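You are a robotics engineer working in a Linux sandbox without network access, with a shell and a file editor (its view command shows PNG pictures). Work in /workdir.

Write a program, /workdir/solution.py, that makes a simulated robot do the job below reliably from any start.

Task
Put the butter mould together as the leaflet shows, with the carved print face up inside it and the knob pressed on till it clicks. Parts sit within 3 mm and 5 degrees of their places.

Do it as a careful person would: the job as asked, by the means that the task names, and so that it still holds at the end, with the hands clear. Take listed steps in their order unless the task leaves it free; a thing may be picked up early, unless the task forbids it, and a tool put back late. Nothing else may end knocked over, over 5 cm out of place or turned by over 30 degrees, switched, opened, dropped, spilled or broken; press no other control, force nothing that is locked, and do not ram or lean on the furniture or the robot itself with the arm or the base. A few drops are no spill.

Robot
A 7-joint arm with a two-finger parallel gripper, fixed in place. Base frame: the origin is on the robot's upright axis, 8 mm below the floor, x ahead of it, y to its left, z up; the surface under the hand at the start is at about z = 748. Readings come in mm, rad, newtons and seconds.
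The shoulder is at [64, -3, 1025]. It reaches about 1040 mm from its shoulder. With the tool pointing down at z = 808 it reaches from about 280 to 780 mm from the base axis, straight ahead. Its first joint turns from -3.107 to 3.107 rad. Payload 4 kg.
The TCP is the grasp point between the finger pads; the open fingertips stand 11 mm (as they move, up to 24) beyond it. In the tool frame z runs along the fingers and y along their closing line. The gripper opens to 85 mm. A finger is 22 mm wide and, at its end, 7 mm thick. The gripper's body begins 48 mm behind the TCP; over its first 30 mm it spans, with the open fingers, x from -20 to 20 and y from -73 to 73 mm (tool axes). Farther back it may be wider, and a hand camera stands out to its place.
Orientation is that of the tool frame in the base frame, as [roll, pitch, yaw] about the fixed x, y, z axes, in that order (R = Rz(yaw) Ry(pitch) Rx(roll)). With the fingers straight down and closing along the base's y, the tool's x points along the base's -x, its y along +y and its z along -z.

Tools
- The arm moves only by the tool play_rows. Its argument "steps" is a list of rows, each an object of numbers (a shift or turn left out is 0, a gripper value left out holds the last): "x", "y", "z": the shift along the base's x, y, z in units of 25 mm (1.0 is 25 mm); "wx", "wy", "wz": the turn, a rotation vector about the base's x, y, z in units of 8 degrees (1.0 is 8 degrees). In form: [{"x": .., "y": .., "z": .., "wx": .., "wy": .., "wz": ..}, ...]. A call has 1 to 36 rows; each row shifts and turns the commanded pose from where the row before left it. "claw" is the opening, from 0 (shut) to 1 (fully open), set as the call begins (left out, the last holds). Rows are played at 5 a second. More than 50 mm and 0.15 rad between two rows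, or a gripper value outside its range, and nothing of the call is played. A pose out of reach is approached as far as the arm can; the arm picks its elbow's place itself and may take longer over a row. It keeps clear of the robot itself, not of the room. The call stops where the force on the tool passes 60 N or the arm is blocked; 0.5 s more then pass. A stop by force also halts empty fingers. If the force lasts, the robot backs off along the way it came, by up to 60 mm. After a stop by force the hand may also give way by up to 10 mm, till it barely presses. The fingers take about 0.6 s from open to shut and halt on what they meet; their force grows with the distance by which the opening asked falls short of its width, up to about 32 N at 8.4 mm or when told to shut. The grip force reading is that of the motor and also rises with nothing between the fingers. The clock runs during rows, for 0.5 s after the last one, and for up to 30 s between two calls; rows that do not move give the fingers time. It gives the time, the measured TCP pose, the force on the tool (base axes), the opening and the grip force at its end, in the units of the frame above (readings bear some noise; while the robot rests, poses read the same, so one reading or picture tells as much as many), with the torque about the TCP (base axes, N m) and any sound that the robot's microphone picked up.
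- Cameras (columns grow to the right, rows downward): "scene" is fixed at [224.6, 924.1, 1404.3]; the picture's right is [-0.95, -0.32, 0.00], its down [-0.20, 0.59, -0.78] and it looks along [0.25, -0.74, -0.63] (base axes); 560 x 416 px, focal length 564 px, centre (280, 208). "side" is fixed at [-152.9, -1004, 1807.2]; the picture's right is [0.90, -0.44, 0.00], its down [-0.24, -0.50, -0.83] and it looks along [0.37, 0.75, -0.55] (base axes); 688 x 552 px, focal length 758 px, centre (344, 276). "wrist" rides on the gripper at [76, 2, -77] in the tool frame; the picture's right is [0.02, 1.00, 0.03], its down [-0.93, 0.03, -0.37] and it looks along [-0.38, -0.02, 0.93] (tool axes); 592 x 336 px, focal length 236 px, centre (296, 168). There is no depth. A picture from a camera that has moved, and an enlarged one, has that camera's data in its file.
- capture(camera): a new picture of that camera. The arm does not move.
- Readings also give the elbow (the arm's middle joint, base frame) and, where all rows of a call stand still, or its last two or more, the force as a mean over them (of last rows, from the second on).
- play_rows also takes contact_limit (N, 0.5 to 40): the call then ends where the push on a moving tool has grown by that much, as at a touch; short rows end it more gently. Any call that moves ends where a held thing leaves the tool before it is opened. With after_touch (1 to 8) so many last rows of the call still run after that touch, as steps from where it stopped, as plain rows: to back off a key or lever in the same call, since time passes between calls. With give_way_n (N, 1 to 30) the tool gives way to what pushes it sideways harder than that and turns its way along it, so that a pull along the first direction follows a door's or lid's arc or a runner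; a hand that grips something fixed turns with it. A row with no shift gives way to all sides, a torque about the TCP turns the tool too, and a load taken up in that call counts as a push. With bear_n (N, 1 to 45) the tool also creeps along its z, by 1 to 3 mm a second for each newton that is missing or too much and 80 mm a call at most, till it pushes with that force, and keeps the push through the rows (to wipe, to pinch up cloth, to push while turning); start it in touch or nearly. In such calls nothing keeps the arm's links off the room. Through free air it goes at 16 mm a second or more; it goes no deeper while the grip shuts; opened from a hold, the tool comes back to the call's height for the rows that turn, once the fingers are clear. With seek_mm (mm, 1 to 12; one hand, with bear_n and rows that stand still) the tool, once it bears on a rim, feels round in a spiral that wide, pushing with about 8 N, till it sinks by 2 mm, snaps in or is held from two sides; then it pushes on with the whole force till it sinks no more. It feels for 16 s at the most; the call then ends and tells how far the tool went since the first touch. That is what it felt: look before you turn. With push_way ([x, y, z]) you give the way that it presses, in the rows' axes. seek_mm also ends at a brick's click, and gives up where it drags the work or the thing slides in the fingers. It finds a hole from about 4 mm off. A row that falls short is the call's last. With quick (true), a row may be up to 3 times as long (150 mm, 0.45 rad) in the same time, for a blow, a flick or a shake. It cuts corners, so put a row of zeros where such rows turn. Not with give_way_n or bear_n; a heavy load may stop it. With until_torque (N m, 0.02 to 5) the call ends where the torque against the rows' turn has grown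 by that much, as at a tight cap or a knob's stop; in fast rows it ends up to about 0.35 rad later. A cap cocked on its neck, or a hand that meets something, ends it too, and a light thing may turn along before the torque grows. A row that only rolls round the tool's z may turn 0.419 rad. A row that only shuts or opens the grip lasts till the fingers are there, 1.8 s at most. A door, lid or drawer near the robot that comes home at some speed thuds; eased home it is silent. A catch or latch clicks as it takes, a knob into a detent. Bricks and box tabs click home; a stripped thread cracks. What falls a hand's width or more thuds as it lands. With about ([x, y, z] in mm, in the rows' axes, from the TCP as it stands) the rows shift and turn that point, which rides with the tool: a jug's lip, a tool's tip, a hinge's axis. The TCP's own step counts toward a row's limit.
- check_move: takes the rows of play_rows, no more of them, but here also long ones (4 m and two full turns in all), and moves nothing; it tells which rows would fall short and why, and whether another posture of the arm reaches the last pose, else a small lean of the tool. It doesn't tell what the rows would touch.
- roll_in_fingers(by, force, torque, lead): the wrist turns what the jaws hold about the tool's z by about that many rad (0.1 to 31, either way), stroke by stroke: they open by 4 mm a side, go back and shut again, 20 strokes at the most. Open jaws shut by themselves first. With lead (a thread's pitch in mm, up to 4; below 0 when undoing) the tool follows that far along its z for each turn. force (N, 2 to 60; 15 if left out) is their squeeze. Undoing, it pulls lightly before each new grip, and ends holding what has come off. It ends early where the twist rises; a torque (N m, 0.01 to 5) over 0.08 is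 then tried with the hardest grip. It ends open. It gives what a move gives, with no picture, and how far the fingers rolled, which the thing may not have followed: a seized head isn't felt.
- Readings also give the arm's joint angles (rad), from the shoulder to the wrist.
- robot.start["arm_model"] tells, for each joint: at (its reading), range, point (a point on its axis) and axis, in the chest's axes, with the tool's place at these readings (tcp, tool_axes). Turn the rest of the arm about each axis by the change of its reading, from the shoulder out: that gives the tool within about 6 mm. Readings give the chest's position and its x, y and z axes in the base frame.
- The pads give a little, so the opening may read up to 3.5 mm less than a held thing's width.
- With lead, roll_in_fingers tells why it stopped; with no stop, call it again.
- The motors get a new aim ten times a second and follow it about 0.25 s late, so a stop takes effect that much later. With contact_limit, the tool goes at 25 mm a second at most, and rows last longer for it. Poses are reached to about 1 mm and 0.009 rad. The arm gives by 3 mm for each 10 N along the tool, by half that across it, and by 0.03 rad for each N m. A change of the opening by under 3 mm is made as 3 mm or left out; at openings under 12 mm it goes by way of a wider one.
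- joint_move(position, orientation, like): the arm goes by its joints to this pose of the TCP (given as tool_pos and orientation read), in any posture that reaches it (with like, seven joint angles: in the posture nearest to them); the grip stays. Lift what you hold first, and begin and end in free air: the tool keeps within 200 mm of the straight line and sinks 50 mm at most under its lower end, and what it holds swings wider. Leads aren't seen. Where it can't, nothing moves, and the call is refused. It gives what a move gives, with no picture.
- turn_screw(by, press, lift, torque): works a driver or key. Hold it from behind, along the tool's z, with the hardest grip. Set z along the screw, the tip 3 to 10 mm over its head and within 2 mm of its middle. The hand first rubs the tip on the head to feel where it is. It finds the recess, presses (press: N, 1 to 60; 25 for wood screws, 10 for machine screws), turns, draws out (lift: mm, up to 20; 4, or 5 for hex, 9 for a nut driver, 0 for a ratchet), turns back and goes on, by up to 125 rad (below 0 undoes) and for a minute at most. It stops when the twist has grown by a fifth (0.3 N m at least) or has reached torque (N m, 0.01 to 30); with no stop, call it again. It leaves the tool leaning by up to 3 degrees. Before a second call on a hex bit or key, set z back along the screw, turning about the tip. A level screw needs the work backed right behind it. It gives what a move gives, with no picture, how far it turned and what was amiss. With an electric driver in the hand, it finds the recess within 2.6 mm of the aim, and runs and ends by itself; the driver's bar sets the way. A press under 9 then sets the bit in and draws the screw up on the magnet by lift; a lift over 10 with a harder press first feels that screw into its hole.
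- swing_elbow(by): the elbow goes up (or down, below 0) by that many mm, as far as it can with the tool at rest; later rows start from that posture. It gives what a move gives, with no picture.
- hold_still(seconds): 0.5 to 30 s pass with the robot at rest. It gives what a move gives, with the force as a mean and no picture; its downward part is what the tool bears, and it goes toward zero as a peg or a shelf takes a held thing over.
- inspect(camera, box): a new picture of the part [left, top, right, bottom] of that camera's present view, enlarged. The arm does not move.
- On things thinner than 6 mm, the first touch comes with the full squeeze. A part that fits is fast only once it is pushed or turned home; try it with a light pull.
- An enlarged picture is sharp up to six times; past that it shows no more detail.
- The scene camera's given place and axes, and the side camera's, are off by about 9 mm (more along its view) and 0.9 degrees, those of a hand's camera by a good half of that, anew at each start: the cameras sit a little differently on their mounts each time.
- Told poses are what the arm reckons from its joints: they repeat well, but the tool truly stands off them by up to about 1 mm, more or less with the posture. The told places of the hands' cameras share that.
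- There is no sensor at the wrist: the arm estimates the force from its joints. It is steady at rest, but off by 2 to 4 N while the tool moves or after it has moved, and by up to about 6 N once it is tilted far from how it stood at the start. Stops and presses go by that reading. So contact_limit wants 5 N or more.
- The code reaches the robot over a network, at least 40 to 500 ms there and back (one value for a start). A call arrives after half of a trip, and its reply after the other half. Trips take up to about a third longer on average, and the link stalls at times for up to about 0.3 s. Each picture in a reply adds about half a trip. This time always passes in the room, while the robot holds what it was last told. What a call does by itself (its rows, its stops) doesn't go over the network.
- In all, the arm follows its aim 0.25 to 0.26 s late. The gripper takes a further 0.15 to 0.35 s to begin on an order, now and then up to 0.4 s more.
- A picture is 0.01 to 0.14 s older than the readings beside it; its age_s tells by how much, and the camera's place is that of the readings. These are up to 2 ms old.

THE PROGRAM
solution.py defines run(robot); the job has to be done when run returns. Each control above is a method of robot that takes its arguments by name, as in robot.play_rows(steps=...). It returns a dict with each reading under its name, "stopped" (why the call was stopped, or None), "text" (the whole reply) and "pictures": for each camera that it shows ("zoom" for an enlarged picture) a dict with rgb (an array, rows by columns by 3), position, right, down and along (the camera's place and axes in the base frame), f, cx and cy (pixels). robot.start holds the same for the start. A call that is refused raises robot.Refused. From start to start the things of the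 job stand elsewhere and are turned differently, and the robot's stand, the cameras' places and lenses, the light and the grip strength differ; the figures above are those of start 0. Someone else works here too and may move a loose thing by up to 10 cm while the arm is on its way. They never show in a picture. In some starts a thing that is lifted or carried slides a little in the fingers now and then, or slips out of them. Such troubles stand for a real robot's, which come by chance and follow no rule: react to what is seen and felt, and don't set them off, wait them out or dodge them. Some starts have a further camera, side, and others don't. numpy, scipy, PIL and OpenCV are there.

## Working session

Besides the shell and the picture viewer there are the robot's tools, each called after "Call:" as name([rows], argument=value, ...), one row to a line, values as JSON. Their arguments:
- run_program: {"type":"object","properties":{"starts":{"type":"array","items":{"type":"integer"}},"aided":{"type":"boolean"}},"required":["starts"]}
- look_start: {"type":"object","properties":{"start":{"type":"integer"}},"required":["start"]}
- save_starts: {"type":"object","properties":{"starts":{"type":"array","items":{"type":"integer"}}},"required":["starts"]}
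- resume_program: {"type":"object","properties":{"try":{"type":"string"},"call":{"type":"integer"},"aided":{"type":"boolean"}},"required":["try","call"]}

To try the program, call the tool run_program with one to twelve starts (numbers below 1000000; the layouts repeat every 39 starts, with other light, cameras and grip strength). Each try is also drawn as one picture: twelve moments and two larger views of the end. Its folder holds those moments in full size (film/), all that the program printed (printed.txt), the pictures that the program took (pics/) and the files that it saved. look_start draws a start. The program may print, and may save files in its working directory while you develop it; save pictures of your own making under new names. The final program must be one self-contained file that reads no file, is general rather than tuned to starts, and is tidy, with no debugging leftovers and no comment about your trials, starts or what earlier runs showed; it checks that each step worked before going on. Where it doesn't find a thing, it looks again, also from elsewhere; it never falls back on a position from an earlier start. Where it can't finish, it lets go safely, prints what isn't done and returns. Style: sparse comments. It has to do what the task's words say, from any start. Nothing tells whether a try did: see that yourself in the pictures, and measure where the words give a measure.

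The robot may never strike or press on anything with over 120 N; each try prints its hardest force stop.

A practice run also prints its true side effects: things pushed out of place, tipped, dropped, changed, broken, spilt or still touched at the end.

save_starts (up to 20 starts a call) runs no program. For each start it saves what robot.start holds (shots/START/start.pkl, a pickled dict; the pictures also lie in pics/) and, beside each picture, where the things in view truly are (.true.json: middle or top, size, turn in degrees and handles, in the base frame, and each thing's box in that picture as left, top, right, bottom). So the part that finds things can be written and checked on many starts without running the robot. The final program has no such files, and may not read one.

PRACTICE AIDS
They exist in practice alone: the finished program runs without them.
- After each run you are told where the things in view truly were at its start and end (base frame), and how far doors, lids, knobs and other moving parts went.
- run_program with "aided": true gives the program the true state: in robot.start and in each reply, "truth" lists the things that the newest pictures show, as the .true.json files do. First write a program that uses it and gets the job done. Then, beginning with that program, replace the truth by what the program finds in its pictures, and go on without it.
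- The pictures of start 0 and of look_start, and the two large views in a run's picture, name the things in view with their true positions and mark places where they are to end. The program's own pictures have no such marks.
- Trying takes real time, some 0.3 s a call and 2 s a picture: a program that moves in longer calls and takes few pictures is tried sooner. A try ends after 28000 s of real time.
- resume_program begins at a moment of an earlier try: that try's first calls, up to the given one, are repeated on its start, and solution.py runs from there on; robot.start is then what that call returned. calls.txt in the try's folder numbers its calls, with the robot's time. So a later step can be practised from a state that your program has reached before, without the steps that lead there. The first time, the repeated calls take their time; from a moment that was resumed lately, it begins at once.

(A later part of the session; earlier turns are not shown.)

View /tmp/m.png

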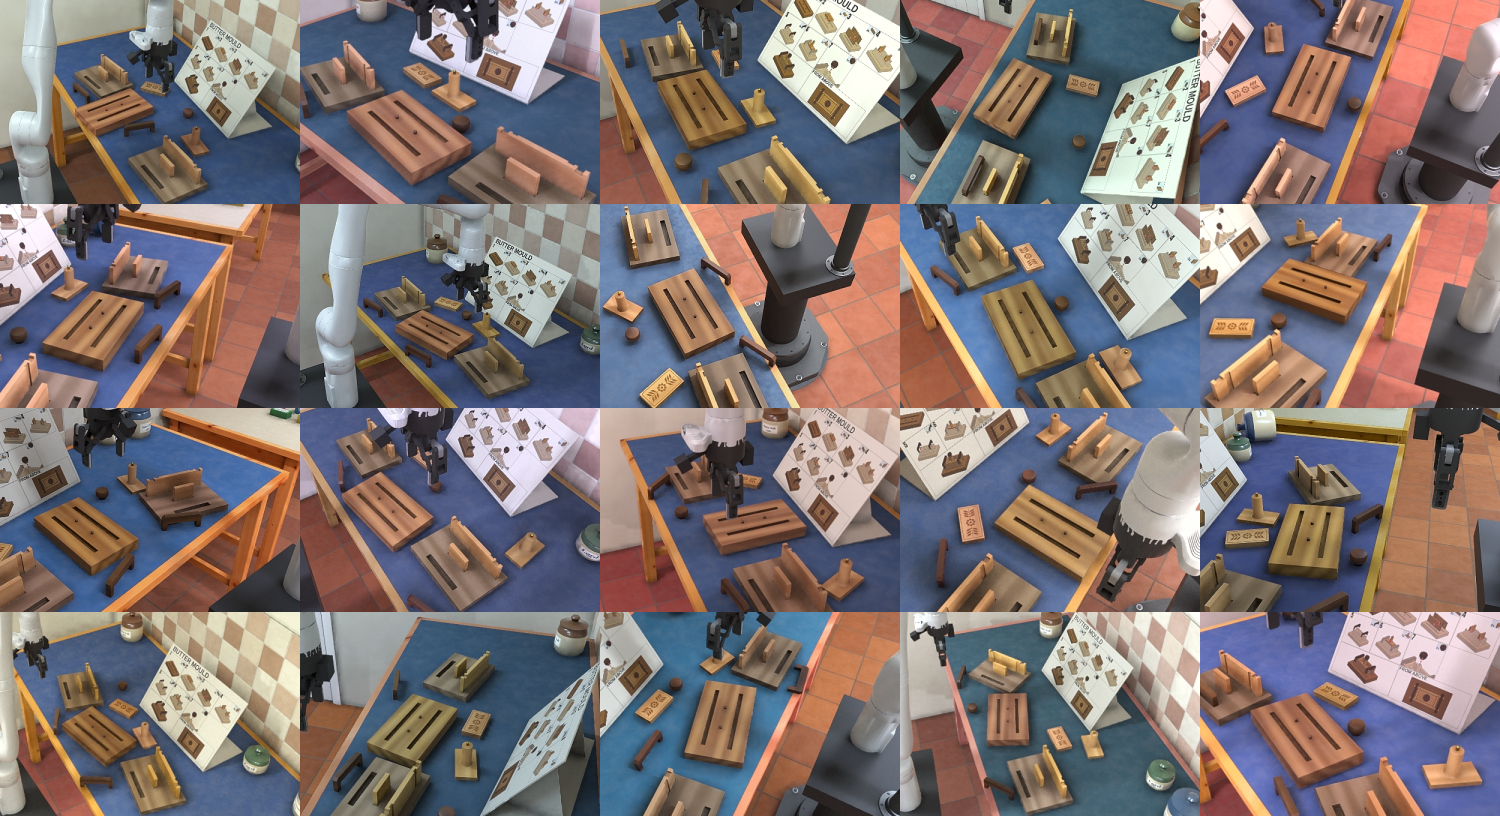

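```bash
cd /workdir && ls && wc -l src/*.py && cat dev/build.sh dev/clean.sh && ls runs data 2>/dev/null | head -60
```

```text
data
dev
old
pics
runs
shots
solution.py
src
start0
  250 src/a_geom.py
   68 src/b_parts.py
  185 src/c_fit.py
  373 src/d_find.py
  227 src/e_arm.py
  154 src/f_plan.py
  252 src/g_bench.py
  454 src/h_job.py
 1963 total
#!/bin/bash
cd /workdir; cat src/*.py $@ > solution.py; python3 -c "import ast;ast.parse(open('/workdir/solution.py').read())"
#!/bin/bash
cd /workdir; cat src/*.py | grep -v '^\s*dbg(' > solution.py; python3 -c "import ast;ast.parse(open('/workdir/solution.py').read())"; grep -c dbg solution.py; wc solution.py
data:
017_start39
017_start42
017_start45
017_start49
017_start51
017_start56
017_start60
017_start75
019_start39
019_start42
019_start45
020_start1
020_start13
020_start17
020_start18
020_start2
020_start21
020_start4
020_start45
021_start1
021_start10
021_start12
021_start13
021_start2
021_start7
021_start8
021_start9
022_start1011
022_start1025
022_start1028
022_start1029
022_start1030
022_start1033
022_start1034
022_start1036
022_start1037
022_start1038
023_start1011
023_start2003
023_start2004
023_start2005
023_start2006
023_start2008
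024_start2004
024_start2008
024_start2009
024_start2010
024_start2011
024_start2012
024_start2013
024_start2014
025_start2008
025_start2009
025_start2010
025_start2012
025_start2014
025_start2015
025_start2016
025_start2017
```

```bash
cd /workdir && cat src/a_geom.py src/b_parts.py
```

```text
"""Assemble the butter mould: print, side boards, end boards, yokes, plunger, knob.

Parts are found by fitting their edge models to pictures of the hand camera, which is first
calibrated on the mould base. Lengths are in mm, poses are 4x4 matrices in the base frame.
"""
import collections
import functools
import itertools

import cv2
import numpy as np
from scipy.ndimage import maximum_filter1d
from scipy.spatial import ConvexHull
from scipy.spatial.transform import Rotation

X, Y, Z = np.eye(3)
DEG = np.pi / 180


class Mishap(Exception):
    """A step didn't go as planned."""


def check(fine, complaint):
    if not fine:
        raise Mishap(complaint)


# ---------------------------------------------------------------- geometry

def pose(at=(0, 0, 0), turn=(0, 0, 0)):
    T = np.eye(4)
    T[:3, :3] = Rotation.from_rotvec(np.array(turn, float)).as_matrix()
    T[:3, 3] = at
    return T


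def poses(at, turns):
    Ts = np.tile(np.eye(4), (len(at), 1, 1))
    Ts[:, :3, :3], Ts[:, :3, 3] = Rotation.from_rotvec(turns).as_matrix(), at
    return Ts


def small(step):
    return pose(step[:3], step[3:])


def spin(axis, angle):
    return pose(turn=axis * angle)


def inv(T):
    out = np.eye(4)
    out[:3, :3] = T[:3, :3].T
    out[:3, 3] = -T[:3, :3].T @ T[:3, 3]
    return out


def apply(T, points):
    return np.asarray(points) @ T[:3, :3].T + T[:3, 3]


def spread(Ts, points):
    """The points under each of a stack of poses."""
    return points @ Ts[:, :3, :3].swapaxes(1, 2) + Ts[:, None, :3, 3]


def shifted(T, by):
    return pose(by) @ T


def moved(T, step):
    """T shifted by step[:3] and turned about its own origin by the rotation vector step[3:]."""
    turn = Rotation.from_rotvec(np.array(step[3:], float)) * Rotation.from_matrix(T[:3, :3])
    return pose(T[:3, 3] + step[:3], turn.as_rotvec())


def offset(A, B):
    return np.r_[B[:3, 3] - A[:3, 3], Rotation.from_matrix(B[:3, :3] @ A[:3, :3].T).as_rotvec()]


def gap(A, B):
    d = offset(A, B)
    return norm(d[:3]), norm(d[3:])


def swing(a, b):
    """The shortest rotation vector that takes direction a to b."""
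    axis = np.cross(a, b)
    return (unit(axis) if norm(axis) > 1e-9 else X) * np.arctan2(norm(axis), np.dot(a, b))


def heading(T):
    return np.arctan2(T[1, 0], T[0, 0])


def wrap(angle):
    return (angle + np.pi) % (2 * np.pi) - np.pi


def norm(v):
    return np.linalg.norm(v, axis=-1)


def unit(v):
    return v / np.maximum(norm(v), 1e-9)[..., None]


def box(*values):
    return np.array(list(itertools.product(*values)), float)


def prism(outline, ys):
    return np.array([(x, y, z) for x, z in outline for y in ys], float)


def mirrored(points):
    return [points, points * (-1, 1, 1)]


def ring(count):
    a = np.arange(count) * 2 * np.pi / count
    return np.c_[np.cos(a), np.sin(a), 0 * a]


def scatter(points, spacing):
    """Points spread over the surface of a convex solid."""
    out = []
    for a, b, c in points[ConvexHull(points).simplices]:
        n = int(max(norm(b - a), norm(c - a), norm(c - b)) / spacing) + 1
        out += [a + (b - a) * i / n + (c - a) * j / n for i in range(n + 1) for j in range(n + 1 - i)]
    out = np.vstack([points, out])
    return out[np.unique(np.round(out / spacing * 1.2), axis=0, return_index=True)[1]]


def far_apart(points, count):
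    """The indices of so many points, each as far as can be from those before it."""
    chosen, distance = [], norm(points - points.mean(0)) + 1e6
    for _ in range(min(count, len(points))):
        chosen.append(distance.argmax())
        distance = np.minimum(distance, norm(points - points[chosen[-1]]))
    return chosen


class Shape:
    """A union of convex solids and turned (radius, height) profiles, with samples of its edges."""

    def __init__(self, solids=(), turned=(), spacing=3.0):
        self.turned = [(np.array(at, float), np.array(profile, float)) for at, profile in turned]
        self.solids = list(solids) + [np.vstack([at + r * ring(12) + z * Z for r, z in profile])
                                      for at, profile in self.turned]
        self.faces = [np.unique(ConvexHull(s).equations.round(5) + 0.0, axis=0) for s in self.solids]
        self.planes = np.vstack(self.faces)
        self.first = np.cumsum([0] + [len(f) for f in self.faces[:-1]])
        self.corners = np.vstack(self.solids)
        self.lo, self.hi = self.corners.min(0), self.corners.max(0)
        self.middle = (self.lo + self.hi) / 2
        self.radius = norm(self.corners - self.middle).max()
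        samples = [self._along(a, b, spacing) for s, f in zip(solids, self.faces) for a, b in self._edges(s, f)]
        self.shoulders = []
        for at, profile in self.turned:
            normals = unit(np.diff(np.vstack([profile[0] * (0, 1), profile, profile[-1] * (0, 1)]), axis=0))[:, ::-1] * (1, -1)
            for (r, z), pair in zip(profile, zip(normals, normals[1:])):
                out = ring(max(12, int(2 * np.pi * r / spacing)))
                circle = np.c_[at + r * out + z * Z, np.cross(Z, out)]
                if np.dot(*pair) > 0.76:
                    self.shoulders.append((circle, np.array([a * out + b * Z for a, b in pair])))
                else:
                    samples.append(circle)
        samples = np.vstack(samples)
        samples = samples[np.sort(np.unique(samples[:, :3].round(1), axis=0, return_index=True)[1])]
        filled, inward = self._wedges(samples)
        self.edges = samples[(filled < 0.44) | ((filled > 0.6) & (filled < 0.9))]
        self.ridges = np.vstack([np.c_[samples, inward, np.cos(np.pi * filled), -np.ones(len(filled))][filled < 0.44]]
                                + [np.c_[circle, -unit(a + b), np.outer(norm(a - b) / 2 + 0.1, (1, -1))]
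                                   for circle, (a, b) in self.shoulders])

    @functools.lru_cache(None)
    def landmarks(self, count):
        """Well spread samples of the outer edges: point, direction, way inward, and its cosines with the views that show it."""
        lines = self.ridges[:, 3:6, None] * self.ridges[:, None, 3:6]
        return self.ridges[far_apart(np.c_[self.ridges[:, :3], 12 * lines.reshape(-1, 9)], count)]

    def core(self):
        """Points that fill the shape."""
        points = box(*(np.linspace(lo + 2.5, hi - 2.5, int(min((hi - lo) / 3, 30))) for lo, hi in zip(self.lo, self.hi)))
        return points[self.distance(points) < -1.5]

    def skin(self, spacing):
        points = np.vstack([scatter(s, spacing) for s in self.solids])
        return points[self.distance(points) > -0.2]

    @staticmethod
    def _edges(points, planes):
        on = np.abs(points @ planes[:, :3].T + planes[:, 3]) < 1e-2
        return [(points[i], points[j]) for i, j in itertools.combinations(range(len(points)), 2)
                if (on[i] & on[j]).sum() >= 2]

    @staticmethod
    def _along(a, b, spacing):
        a, b = np.array(a, float), np.array(b, float)
        n = max(1, int(norm(b - a) / spacing))
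        return np.c_[a + np.outer((np.arange(n) + 0.5) / n, b - a), np.tile(unit(b - a), (n, 1))]

    def _wedges(self, samples):
        """How much of the space round each edge sample the shape fills, and in which direction."""
        t = samples[:, 3:]
        u = unit(np.cross(t, (0.31, 0.57, 0.76)))
        around = ring(24)[:, :1] * u[:, None] + ring(24)[:, 1:2] * np.cross(t, u)[:, None]
        inside = (self.distance((samples[:, None, :3] + 0.5 * around).reshape(-1, 3)) < 1e-3).reshape(len(t), -1)
        return inside.mean(1), unit((around * inside[..., None]).sum(1))

    def distance(self, points):
        """A lower bound of the distance to the shape; below zero inside it."""
        d = points @ self.planes[:, :3].T + self.planes[:, 3]
        return np.maximum.reduceat(d, self.first, axis=1).min(1)

    def free_way(self, eye, points, grow):
        """The share of the way from the eye to each point that lies before the shape."""
        d0 = self.planes[:, :3] @ eye + self.planes[:, 3] - grow
        slope = (points - eye) @ self.planes[:, :3].T
        t = -d0 / np.where(np.abs(slope) < 1e-9, 1e-9, slope)
        enter = np.maximum.reduceat(np.where(slope <= -1e-9, t, 0), self.first, axis=1)
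        leave = np.minimum.reduceat(np.where(slope > -1e-9, t, 1), self.first, axis=1)
        return np.where(enter < np.minimum(leave, 1), enter, 1).min(1)

    def outline(self, eye):
        """Edge samples (point, direction), with the sides and round shoulders of turned pieces as seen from eye."""
        samples = [self.edges] + [circle[((eye - circle[:, :3]) * normals).sum(2).prod(0) < 0] for circle, normals in self.shoulders]
        for at, profile in self.turned:
            to_eye = (eye - at) * (1, 1, 0)
            for (r0, z0), (r1, z1) in zip(profile, profile[1:]):
                if z1 - z0 > 1.8:
                    cos = (r0 + (r1 - r0) / (z1 - z0) * (eye[2] - at[2] - z0)) / max(norm(to_eye), 1e-6)
                    for side in (-1, 1) if abs(cos) < 0.95 else ():
                        out = cos * unit(to_eye) + side * np.sqrt(1 - cos ** 2) * np.cross(Z, unit(to_eye))
                        samples.append(self._along(at + r0 * out + z0 * Z, at + r1 * out + z1 * Z, 2.0))
        return np.vstack(samples)


def slotted(length, width, height, floor, slots):
    """The solids of a slab with lengthwise slots (y, length, width), in order of y."""
    xs, zs = (-length / 2, length / 2), (floor, height)
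    solids, y0 = [box(xs, (-width / 2, width / 2), (0, floor))], -width / 2
    for y, long, wide in slots:
        solids += [box(xs, (y0, y - wide / 2), zs)]
        solids += mirrored(box((long / 2, length / 2), (y - wide / 2, y + wide / 2), zs))
        y0 = y + wide / 2
    return solids + [box(xs, (y0, width / 2), zs)]


# ---------------------------------------------------------------- the parts

BASE_TOP, SLOT_FLOOR, SLOT_Y = 36.0, 26.0, 36.0
BLOCK_TOP, BLOCK_FLOOR = 22.0, 9.0
GROOVE_X, NOTCH_X, NOTCH_FLOOR = 61.0, 81.0, 62.0
KNOB_TOP = 32.0
PEG = [(4, 36), (4, 42.5), (2.5, 44)]

SHAPES = {
    "base": Shape(slotted(260, 156, BASE_TOP, SLOT_FLOOR, [(-SLOT_Y, 194.8, 12.7), (SLOT_Y, 194.8, 12.7)]),
                  [((-35, 0, 0), PEG), ((35, 0, 0), PEG)], spacing=4.0),
    "block": Shape(slotted(224, 160, BLOCK_TOP, BLOCK_FLOOR, [(-55, 120, 16), (0, 72, 14), (55, 199, 14)]), spacing=4.0),
    "print": Shape([box((-54, 54), (-29, 29), (0, 16))]),
    "side board": Shape([box((-54.6, 54.6), (-6, 6), (0, 70))]
                        + mirrored(box((54.6, 67.4), (-6, 2), (0, 70)))
                        + mirrored(box((67.4, 73.5), (-6, 6), (0, 70)))
                        + mirrored(box((73.5, 88.5), (-6, 6), (0, NOTCH_FLOOR)))
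                        + mirrored(box((88.5, 97), (-6, 6), (0, 70))), spacing=2.0),
    "end board": Shape([box((-33.5, 33.5), (-6, 6), (0, 60))], spacing=2.0),
    "yoke": Shape([prism([(-56.7, 25), (-56.7, 41), (-50.5, 47), (50.5, 47), (56.7, 41), (56.7, 25)], (-7, 7))]
                  + mirrored(box((42.7, 56.7), (-7, 7), (0, 25))), spacing=2.0),
    "plunger": Shape([box((-54, 54), (-29, 29), (0, 12))],
                     [((0, 0, 0), [(14, 12), (14, 75.5)]), ((0, 0, 0), [(3.9, 75.5), (3.9, 85.4), (2.4, 87)])]),
    "knob": Shape(turned=[((0, 0, 0), [(12, 0), (12, 9)]),
                          ((0, 0, 0), [(18, 9), (21, 13), (21, 25.5), (19, 30), (10, KNOB_TOP)])], spacing=2.0),
    "leaflet": Shape([prism([(0, 0), (134, 265), (193, 0)], (-210, 210))], spacing=8.0),
}

HALF_TURN, QUARTER_TURN = spin(Z, np.pi), spin(Z, np.pi / 2)
SAME = {kind: [np.eye(4), HALF_TURN] for kind in SHAPES}
SAME["side board"] = SAME["leaflet"] = [np.eye(4)]
SAME["end board"] += [pose(60 * Z, np.pi * X), pose(60 * Z, np.pi * Y)]
SAME["knob"] = [spin(Z, a) for a in np.arange(0, 360, 30) * DEG]

# Turns about its middle after which a part looks nearly, but not quite, the same.
ALIKE = {"block": [np.pi * Z], "side board": [np.pi * X, np.pi * Y, np.pi * Z], "end board": [np.pi / 2 * Y],
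         "yoke": [np.pi * X], "knob": [np.pi * X]}

# Where a draining block can hold a part.
RACK = {"side board": (0, 55, BLOCK_FLOOR), "end board": (0, 0, BLOCK_FLOOR), "yoke": (0, -55, BLOCK_FLOOR)}

# Which of a part's own directions can point up when it rests on the table.
UPS = {kind: [Z, Y, -Y, X, -X, -Z] for kind in ("print", "side board", "end board", "yoke", "knob")}
UPS["plunger"] = [Z] + [unit(np.array(v)) for s in (1, -1) for v in ((0, 63.5 * s, -15), (63.5 * s, 0, -40))]

# Closing line, width, and points that the tool's axis may run through.
JAWS = {
    "print": [(Y, 58, [(0, 0, 8), (30, 0, 8), (-30, 0, 8)]), (Z, 16, [(0, 0, 8), (30, 0, 8), (-30, 0, 8)])],
    "side board": [(Y, 12, [(0, 0, 45), (0, 0, 25)]), (Z, 70, [(0, 0, 35), (30, 0, 35), (-30, 0, 35)])],
    "end board": [(Y, 12, [(0, 0, 30)]), (X, 67, [(0, 0, 30), (0, 0, 15), (0, 0, 45)]), (Z, 60, [(0, 0, 30)])],
    "yoke": [(Y, 14, [(0, 0, 35.5)]), (Z, 22, [(0, 0, 36)])],
    "plunger": [(axis, 28, [(0, 0, 52)]) for axis in ring(12)[:6]],
    "knob": [(axis, 42, [(0, 0, 19)]) for axis in ring(12)[:6]],
}

THINGS = {"base": 1, "block": 2, "side board": 2, "plunger": 1, "print": 1, "end board": 2, "yoke": 2, "knob": 1}

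# The leaflet's order: kind, places on the base, depth of the way in, and the parts that guide it.
STEPS = [
    ("print", [pose(BASE_TOP * Z)], 8.0, ["base"]),
    ("side board", [T @ pose((0, -SLOT_Y, SLOT_FLOOR)) for T in (np.eye(4), HALF_TURN)], 10.0, ["base"]),
    ("end board", [pose((x, 0, BASE_TOP)) @ QUARTER_TURN for x in (-GROOVE_X, GROOVE_X)], 60.0, ["side board"]),
    ("yoke", [pose((x, 0, SLOT_FLOOR + NOTCH_FLOOR - 25)) @ QUARTER_TURN for x in (-NOTCH_X, NOTCH_X)], 33.0, ["side board"]),
    ("plunger", [pose((BASE_TOP + 16) * Z)], 44.0, ["side board", "end board"]),
    ("knob", [pose((BASE_TOP + 16 + 75.5) * Z)], 11.5, ["plunger"]),
]
```

```bash
cd /workdir && cat src/c_fit.py src/e_arm.py
```

```text
# ---------------------------------------------------------------- fitting models to pictures

class Part:
    def __init__(self, kind, T, shape=None):
        self.kind, self.T, self.shape = kind, T, shape or SHAPES[kind]
        self.score = self.shown = 0.0

    def at(self, T):
        return Part(self.kind, T, self.shape)

    def turned(self, turn):
        """The pose after a turn about the part's own middle and axes."""
        return self.T @ pose(self.shape.middle, turn) @ pose(-self.shape.middle)

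    @property
    def middle(self):
        return apply(self.T, self.shape.middle)

    @property
    def corners(self):
        return apply(self.T, self.shape.corners)

    def distance(self, points):
        return self.shape.distance(apply(inv(self.T), points))

    def free_way(self, eye, points, grow=-0.15):
        ray, centre = points - eye, self.middle - eye
        nearest = np.clip(ray @ centre / (ray * ray).sum(1), 0, 1)
        near = norm(ray * nearest[:, None] - centre) < self.shape.radius + 2 * abs(grow)
        share = np.ones(len(points))
        if near.any():
            back = inv(self.T)
            share[near] = self.shape.free_way(apply(back, eye), apply(back, points[near]), grow)
        return share


def camera_pose(picture):
    T = np.eye(4)
    T[:3, :3] = Rotation.from_matrix(np.c_[picture["right"], picture["down"], picture["along"]]).as_matrix()
    T[:3, 3] = picture["position"]
    return T


class View:
    """A picture, the camera's told pose, its correction, the play (mm) left in that, and the robot's parts in it.

    sway tells how the camera moves with each of 13 errors: six of its own pose and seven of the arm's joints.
    """

    def __init__(self, picture, fix, screens=(), play=0.25, screws=np.zeros((7, 6))):
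        self.told, self.fix, self.screens, self.play = camera_pose(picture), fix, list(screens), play
        shifts, turns = screws[:, :3] + np.cross(screws[:, 3:], self.told[:3, 3]), screws[:, 3:]
        self.sway = np.vstack([np.eye(6), np.c_[shifts @ self.told[:3, :3], turns @ self.told[:3, :3]]]).T
        self.f, self.centre = picture["f"], np.array([picture["cx"], picture["cy"]]) - 0.5
        self.image = cv2.GaussianBlur(np.asarray(picture["rgb"], np.float32), (0, 0), 0.7)
        self.size = np.array(self.image.shape[1::-1])

    @property
    def T(self):
        return self.told @ self.fix

    def project(self, points):
        local = apply(inv(self.T), points)
        return self.centre + self.f * local[:, :2] / np.maximum(local[:, 2:], 1.0), local

    def rays(self, uv):
        return np.c_[(uv - self.centre) / self.f, np.ones(len(uv))] @ self.T[:3, :3].T

    def sees(self, points, others=()):
        uv, local = self.project(points)
        seen = (local[:, 2] > 20) & (uv > 4).all(1) & (uv < self.size - 5).all(1)
        eye = self.T[:3, 3]
        for part, grow in [(p, -0.15) for p in others] + [(p, 2.0) for p in self.screens]:
            if seen.any():
                seen[seen] = part.free_way(eye, points[seen], grow) >= 1
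        return seen

    def colours(self, uv):
        uv = np.asarray(uv, np.float32)
        flat = uv.reshape(len(uv), -1, 2)
        return cv2.remap(self.image, flat, None, cv2.INTER_LINEAR,
                         borderMode=cv2.BORDER_REPLICATE).reshape(uv.shape[:-1] + (3,))

    def edge_samples(self, part, others):
        """The part's edge samples that this picture shows, in the part's frame."""
        samples = part.shape.outline(apply(inv(part.T), self.T[:3, 3]))
        return samples[self.sees(apply(part.T, samples[:, :3]), [part, *others])]

    def match(self, part, samples, reach):
        """For each sample, how far (px) across its edge the picture shows one, and how clearly."""
        points = apply(part.T, samples[:, :3])
        uv, local = self.project(points)
        scale = self.f / local[:, 2]
        along = self.project(points + samples[:, 3:] @ part.T[:3, :3].T)[0] - uv
        foreshortened = norm(along) / scale
        along = unit(along)
        across = along[:, ::-1] * (1, -1)
        span = np.clip(reach * scale, 1.6, 30)
        n = int(span.max()) + 2
        steps = np.arange(-n - 1, n + 2.0)
        strip = self.colours(uv[:, None, None] + steps[:, None, None] * across[:, None, None]
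                             + np.array([-2.4, -0.8, 0.8, 2.4])[:, None] * along[:, None, None])
        profile = strip.mean(2)
        level = profile.mean(2)
        slope = norm(profile[:, 2:] - profile[:, :-2]) / (level[:, 2:] + level[:, :-2] + 160)
        ripple = norm(strip[:, 1:-1, 2:].mean(2) - strip[:, 1:-1, :2].mean(2)) / (2 * level[:, 1:-1] + 160)
        before, here, after = slope[:, :-2], slope[:, 1:-1], slope[:, 2:]
        place = steps[2:-2] + np.clip(0.5 * (after - before) / np.maximum(2 * here - before - after, 1e-6), -0.5, 0.5)
        clear = np.maximum(here - 0.5 * ripple[:, 1:-1] - 0.008, 0)
        clear = clear / (clear + 0.03) * ((here >= before) & (here > after) & (np.abs(place) < span[:, None]))
        best = (clear * np.exp(-(place / span[:, None]) ** 2)).argmax(1)
        rows = np.arange(len(best))
        lever = np.c_[across, -(across * local[:, :2]).sum(1) / local[:, 2]] * scale[:, None]
        return place[rows, best], clear[rows, best] * np.minimum(1, 2 * foreshortened), scale, lever, points, local

    def support(self, part, others):
        """Points on the part's visible edges, their weights (more for rare directions) and how well each is met."""
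        samples = self.edge_samples(part, others)
        weight = (10 + ((samples[:, 3:] @ samples[:, 3:].T) ** 2 > 0.8).sum(1)) ** -0.5
        met = np.minimum(1, 3 * self.match(part, samples, 0.6)[1]) if len(samples) else weight
        return apply(part.T, samples[:, :3]), weight, met


def fit(parts, views, others=(), slack=(3, 3, 0.7, 0.002, 0.002, 0.03), axes=np.eye(4),
        reaches=(3, 2, 1.2, 0.7, 0.5), lens=None):
    """Move the parts as one body till their edges meet the pictures', and score them.

    slack is how far the first part may be from its present pose: along the axes and about them.
    With lens, the slack of the camera (mm, rad) and of the joints, the views are corrected too and their errors returned.
    """
    scenes = [[q for q in list(parts) + [o for o in others if o not in parts] if q is not p] for p in parts]
    start, fixes, errors = parts[0].T, [view.fix for view in views], np.zeros(13 + 6 * len(views))
    slack = 1e-6 + np.r_[slack, np.repeat(lens or (0, 0, 0), (3, 3, 7)), np.repeat([(view.play, 0.0006) for view in views], 3)]
    frame = np.eye(len(slack))
    frame[:3, :3] = frame[3:6, 3:6] = axes[:3, :3]
    prior = frame @ np.diag(slack ** -2) @ frame.T
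    for k, reach in enumerate(reaches):
        if k % 2 == 0:
            shown = [(i, v, p, v.edge_samples(p, scene)) for i, v in enumerate(views) for p, scene in zip(parts, scenes)]
        found = [np.zeros((0, 3 + len(slack)))]
        for i, view, part, samples in shown:
            if len(samples):
                miss, clear, scale, lever, points, local = view.match(part, samples, reach)
                J = np.zeros((len(miss), len(slack)))
                push = lever @ view.T[:3, :3].T
                J[:, :6] = np.c_[push, np.cross(points - parts[0].T[:3, 3], push)]
                J[:, 19 + 6 * i:25 + 6 * i] = camera = -np.c_[lever, np.cross(local, lever)]
                J[:, 6:19] = camera @ view.sway
                found.append(np.c_[miss, clear / (0.8 ** 2 + (0.5 * scale) ** 2), np.maximum(1.2, reach * scale), J])
        found = np.vstack(found)
        miss, weight, width, J = found[:, 0], found[:, 1], found[:, 2], found[:, 3:]
        now, step = np.r_[offset(start, parts[0].T), errors.ravel()], np.zeros(len(slack))
        for tight in (1.0, 0.6, 0.4, 0.4):
            w = weight / (1 + ((miss - J @ step) / (tight * width)) ** 2) ** 2
            step = np.linalg.solve(J.T @ (J * w[:, None]) + prior, J.T @ (w * miss) - prior @ now)
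        change = pose(parts[0].T[:3, 3] + step[:3], step[3:6]) @ pose(-parts[0].T[:3, 3])
        errors += step[6:]
        for part in parts:
            part.T = change @ part.T
        for view, fix, own in zip(views, fixes, errors[13:].reshape(-1, 6)):
            view.fix = fix @ small(view.sway @ errors[:13] + own)
    for part, scene in zip(parts, scenes):
        _, weight, met = map(np.concatenate, zip(*(view.support(part, scene) for view in views)))
        part.score, part.shown = weight @ met / (1 + weight.sum()), weight.sum()
    if lens:
        return errors[:13]
    for view, fix in zip(views, fixes):
        view.fix = fix


def align(view, parts, lens=(0.5, 0.003), reaches=(3, 2), others=()):
    """Correct the view's camera till the parts meet the picture; how well they then do."""
    copies = [p.at(p.T) for p in parts]
    fit(copies, [view], others, np.zeros(6), reaches=reaches, lens=(*lens, 0))
    return joint_score(copies)


def joint_score(parts):
    return sum(p.score * (p.shown + 1) for p in parts) / (1 + sum(p.shown for p in parts))


def best(parts):
    return max(parts, key=lambda part: part.score)


# ---------------------------------------------------------------- the arm

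SHOULDER, UPPER_ARM, FOREARM, WRIST_BACK = np.array([60.0, 0.0, 1025.0]), 420.8, 314.4, 309.5
ARM_REACH, ARM_FOLD, WRIST_BEND = 731.0, 262.0, 2.0
FULL_OPENING = 85.0
DOWN = spin(X, np.pi)


def fingertip(opening):
    """How far the fingertips stand beyond the TCP."""
    return 11 + 0.93 * (np.sqrt(57.15 ** 2 - (opening / 2 - 4.9) ** 2) - 43)


@functools.lru_cache(None)
def fingers(opening):
    y, tip = opening / 2, fingertip(opening)
    finger = [np.vstack([box((-11, 11), (y, y + 7), (tip,)), box((-11, 11), (y, y + 14), (tip - 24, tip - 38))]),
              np.vstack([box((-14, 14), (y + 4, y + 19), (tip - 36,)), box((-20, 20), (y + 2, y + 32), (tip - 52,)),
                         box((-20, 20), (8, max(y + 28, 64)), (-68, -85))])]
    return Shape(finger + [f * (1, -1, 1) for f in finger], spacing=50.0)


WRIST = Shape([box((-26, 26), (-40, 40), (-90, -63)), box((-56, 0), (-16, 16), (-135, -78)),
               np.vstack([43 * ring(12) - z * Z for z in (90, 330)])], spacing=50.0)
CAMERA = Shape([box((55, 104), (-22, 22), (-110, -69)), box((30, 80), (-48, 48), (-175, -125))], spacing=50.0)
LINK = Shape([np.vstack([56 * ring(12) + z * Z for z in (-50, 50 + FOREARM)])], spacing=50.0)


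def robot_body(T, opening, elbow):
    """The hand and the arm's links as parts."""
    links = [(elbow, wrist_place(T) + SHOULDER), (elbow, SHOULDER), (SHOULDER, elbow)]
    return [Part("fingers", T, fingers(2 * round(min(opening, 86) / 2))), Part("wrist", T, WRIST), Part("camera", T, CAMERA)] \
        + [Part("link", pose(a, swing(Z, b - a)), LINK) for a, b in links]


def wrist_place(T):
    return T[..., :3, 3] - WRIST_BACK * T[..., :3, 2] - SHOULDER


def stretch(T):
    return norm(wrist_place(T))


def wrist_angles(T):
    """The last three joints' angles at this tool pose (or stack of poses) with the elbow up."""
    out = wrist_place(T)
    bend = np.arccos(np.clip((norm(out) ** 2 - UPPER_ARM ** 2 - FOREARM ** 2) / (2 * UPPER_ARM * FOREARM), -1, 1))
    pitch = bend + np.arctan2(norm(out[..., :2]), out[..., 2]) \
        - np.arctan2(FOREARM * np.sin(bend), UPPER_ARM + FOREARM * np.cos(bend))
    ahead = unit(out * (1, 1, 0))
    along, side = np.sin(pitch)[..., None] * ahead + np.cos(pitch)[..., None] * Z, np.cross(Z, ahead)
    x, y, z = ((along * T[..., :3, k]).sum(-1) for k in range(3))
    twist = np.arctan2(-(side * T[..., :3, 2]).sum(-1), (np.cross(side, along) * T[..., :3, 2]).sum(-1))
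    return twist, np.arccos(np.clip(z, -1, 1)), np.arctan2(y, x)


def wrist_roll(T):
    """How far the hand is rolled from having its camera face away from the robot."""
    out = wrist_place(T)
    level = np.arctan2(T[..., 1, 0] + T[..., 0, 1], T[..., 0, 0] - T[..., 1, 1])
    return wrap(level - np.arctan2(out[..., 1], out[..., 0]))


def upright(T):
    """T turned the shortest way till its z points straight down."""
    return moved(T, np.r_[0, 0, 0, swing(T[:3, 2], -Z)])


def leaned_into_reach(T, about=None, spare=0.0):
    """T leaned about a point, as little as keeps the wrist in reach and the elbow ahead of the shoulder."""
    about = T[:3, 3] if about is None else about
    axis = unit(np.cross(about - SHOULDER, Z))
    for _ in range(120):
        highest_elbow = UPPER_ARM * unit(Z + (0.1 + 0.004 * spare) * unit(wrist_place(T) * (1, 1, 0)))
        too_far = stretch(T) > ARM_REACH - spare or wrist_angles(T)[1] > WRIST_BEND
        too_near = stretch(T) < ARM_FOLD + spare or norm(wrist_place(T) - highest_elbow) < FOREARM
        if not too_far and not too_near:
            break
        T = pose(about, axis * (0.5 if too_far else -0.5) * DEG) @ pose(-about) @ T
    return T


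def line(start, goal, pace=35.0):
    d = offset(start, goal)
    n = int(max(norm(d[:3]) / pace, norm(d[3:]) / 0.12)) + 1
    return [moved(start, d * (i + 1) / n) for i in range(n)]


class Arm:
    """The robot, with the pose that it was last told to take (aim) and the one that it has (T)."""

    def __init__(self, robot):
        self.robot, self.joint_errors, self.clicked = robot, np.zeros(7), False
        self.note(robot.start)
        self.aim = self.T

    def note(self, reply):
        self.told = pose(reply["tool_pos"], Rotation.from_euler("xyz", reply["orientation"]).as_rotvec())
        self.opening, self.joints, self.elbow = reply["opening"], reply["joint angles"], np.array(reply["elbow"])
        self.stopped, self.text = reply["stopped"], reply["text"]
        self.clicked |= any(sound in str(reply.get("heard")) for sound in ("snap", "click"))
        model, link, self.screws = self.robot.start["arm_model"], pose(reply["chest position"]), np.zeros((7, 6))
        for i, (point, axis) in enumerate(zip(np.array(model["point"]), np.array(model["axis"]))):
            self.screws[i] = np.r_[np.cross(apply(link, point), link[:3, :3] @ axis), link[:3, :3] @ axis]
            link = link @ pose(point, axis * (self.joints[i] - model["at"][i])) @ pose(-point)

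    @property
    def T(self):
        return small(self.joint_errors @ self.screws) @ self.told

    def follow(self, path, rest=1, opening=None, **options):
        """Move through the poses; tells whether the arm got to their end."""
        path = [self.aim] + path
        rows = [dict(zip(("x", "y", "z", "wx", "wy", "wz"), map(float, offset(a, b) / np.repeat((25, 8 * DEG), 3))))
                for a, b in zip(path, path[1:])] + [{}] * rest
        if opening is not None:
            options["claw"] = float(np.clip(opening / FULL_OPENING, 0, 1))
        for i in range(0, len(rows), 36):
            self.note(self.robot.play_rows(steps=rows[i:i + 36], **options))
            short = "out of reach" in self.text
            if self.stopped or short:
                break
        self.aim = path[-1]
        if self.stopped and len(path) > 1:
            self.aim = min((T for a, b in zip(path, path[1:]) for T in [a] + line(a, b, 1.0)), key=self.miss)
            self.aim = shifted(self.aim, (self.T[2, 3] - self.aim[2, 3]) * Z)
        if short or self.miss(self.aim) > 20:
            self.aim = self.T
        return not self.stopped and self.miss(path[-1]) < 8

    def miss(self, T):
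        return np.dot(gap(T, self.T), (1, 100))

    def go(self, goal, pace=35.0, **options):
        return self.follow(line(self.aim, goal, pace), **options)

    def feel_way(self, goal, pace, force):
        """Go towards the goal till something holds the tool back for good; tells whether it got there."""
        for _ in range(5):
            before = self.T
            if self.go(goal, pace, contact_limit=force):
                return True
            if gap(before, self.T)[0] < 1.5 or "left the tool" in self.text:
                break
        return False

    def rise(self, by, pace=15.0, **options):
        self.go(leaned_into_reach(shifted(self.aim, by * Z)), pace, **options)
        self.aim = self.T

    def claw(self, opening, rest=3):
        self.follow([], rest, opening)

    def route(self, goal, lift):
        """Up, across and down to the goal; lift(T) tells by how much a pose is too low."""
        a, b = self.aim, goal
        turn = wrap(heading(upright(b)) - heading(upright(a)))
        roll = self.joints[6] + self.joints[4] * np.cos(self.joints[5])
        turn += 2 * np.pi * round((wrist_roll(b) - roll - turn) / (2 * np.pi))
        lean_a, lean_b = offset(upright(a), a)[3:], offset(upright(b), b)[3:]
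        shift = b[:3, 3] - a[:3, 3]
        n = int(max(norm(shift[:2]) / 30, (abs(turn) + norm(lean_b - lean_a)) / 0.12)) + 1
        fade = 1 + norm(lean_b - lean_a)
        across = [moved(moved(upright(a), np.r_[shift * s, 0, 0, turn * s]),
                        np.r_[0, 0, 0, lean_a * (1 - s) ** fade + lean_b * s ** fade]) for s in np.arange(n + 1) / n]
        heights = maximum_filter1d([max(T[2, 3] + lift(T), min(a[2, 3], b[2, 3])) for T in across], 3)
        heights = np.minimum(np.maximum.accumulate(heights), np.maximum.accumulate(heights[::-1])[::-1])
        across = [shifted(T, (z - T[2, 3]) * Z) for T, z in zip(across, heights)]
        path = [leaned_into_reach(T) for T in line(a, across[0]) + across[1:] + line(across[-1], b)[:-1]] + [b]
        return [T for p, q in zip([a] + path, path) if max(gap(p, q)) > 1e-6 for T in line(p, q, 42.0)]

    def regain_posture(self, T):
        """Go to T by the joints, with the elbow up and the shoulder facing the work."""
        out = wrist_place(T)
        like = [np.arctan2(out[1], out[0]), 0.5, 0, 1.4, 0, 1.2, np.clip(wrist_roll(T), -2.9, 2.9)]
        self.note(self.robot.joint_move(position=T[:3, 3].tolist(), like=[float(q) for q in like],
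                                        orientation=Rotation.from_matrix(T[:3, :3]).as_euler("xyz").tolist()))
        self.aim = T if self.miss(T) < 8 else self.T

    def raise_elbow(self):
        for _ in range(2):
            if abs(self.joints[2]) > 0.45:
                self.note(self.robot.swing_elbow(by=150))


class Camera:
    """The hand's camera or a fixed one, with the correction (fix) of its told pose."""

    def __init__(self, arm, name):
        picture = arm.robot.start["pictures"][name]
        self.arm, self.name, self.fix = arm, name, np.eye(4)
        self.focal, self.frame = picture["f"], np.array(np.shape(picture["rgb"])[1::-1])
        self.mount = inv(self.carrier) @ camera_pose(picture)

    @property
    def carrier(self):
        return self.arm.T if self.name == "wrist" else np.eye(4)

    def view(self, points=None, margin=10.0, screens=()):
        """A new picture, enlarged round the points if that shows them better."""
        arm, picture = self.arm, None
        if points is not None:
            local = apply(inv(self.carrier @ self.mount @ self.fix), points)
            depth = np.maximum(local[:, 2:], 20)
            uv, pad = self.frame / 2 + self.focal * local[:, :2] / depth, self.focal * margin / depth
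            lo, hi = np.clip((uv - pad).min(0), 0, self.frame), np.clip((uv + pad).max(0), 0, self.frame)
            share = max(((hi - lo) / self.frame).max(), 1 / 6)
            if share < 0.9:
                half = share * self.frame / 2
                centre = np.clip((lo + hi) / 2, half, self.frame - half)
                frame = [int(v) for v in np.round(np.r_[centre - half, centre + half])]
                picture = arm.robot.inspect(camera=self.name, box=frame)["pictures"]["zoom"]
        picture = picture or arm.robot.capture(camera=self.name)["pictures"][self.name]
        body = robot_body(arm.T, arm.opening, arm.elbow)
        if self.name != "wrist":
            return View(picture, self.fix, body, 0.7)
        fix = inv(arm.told @ self.mount) @ arm.T @ self.mount @ self.fix
        return View(picture, fix, body[:2] + list(screens), screws=arm.screws)

    def viewpoint(self, target, distance, yaw, lean=0.0, rise=8 * DEG):
        """A tool pose whose camera has the target a little above the middle of its picture."""
        T = spin(Z, yaw) @ spin(Y, -lean) @ DOWN
        T = shifted(T, target - apply(T @ self.mount, distance * np.array([0, -np.sin(rise), np.cos(rise)])))
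        out = (T[:3, 3] - SHOULDER) * (1, 1, 0)
        return leaned_into_reach(shifted(T, unit(out) * max(0, 300 - norm(out))), target, 20.0)
```

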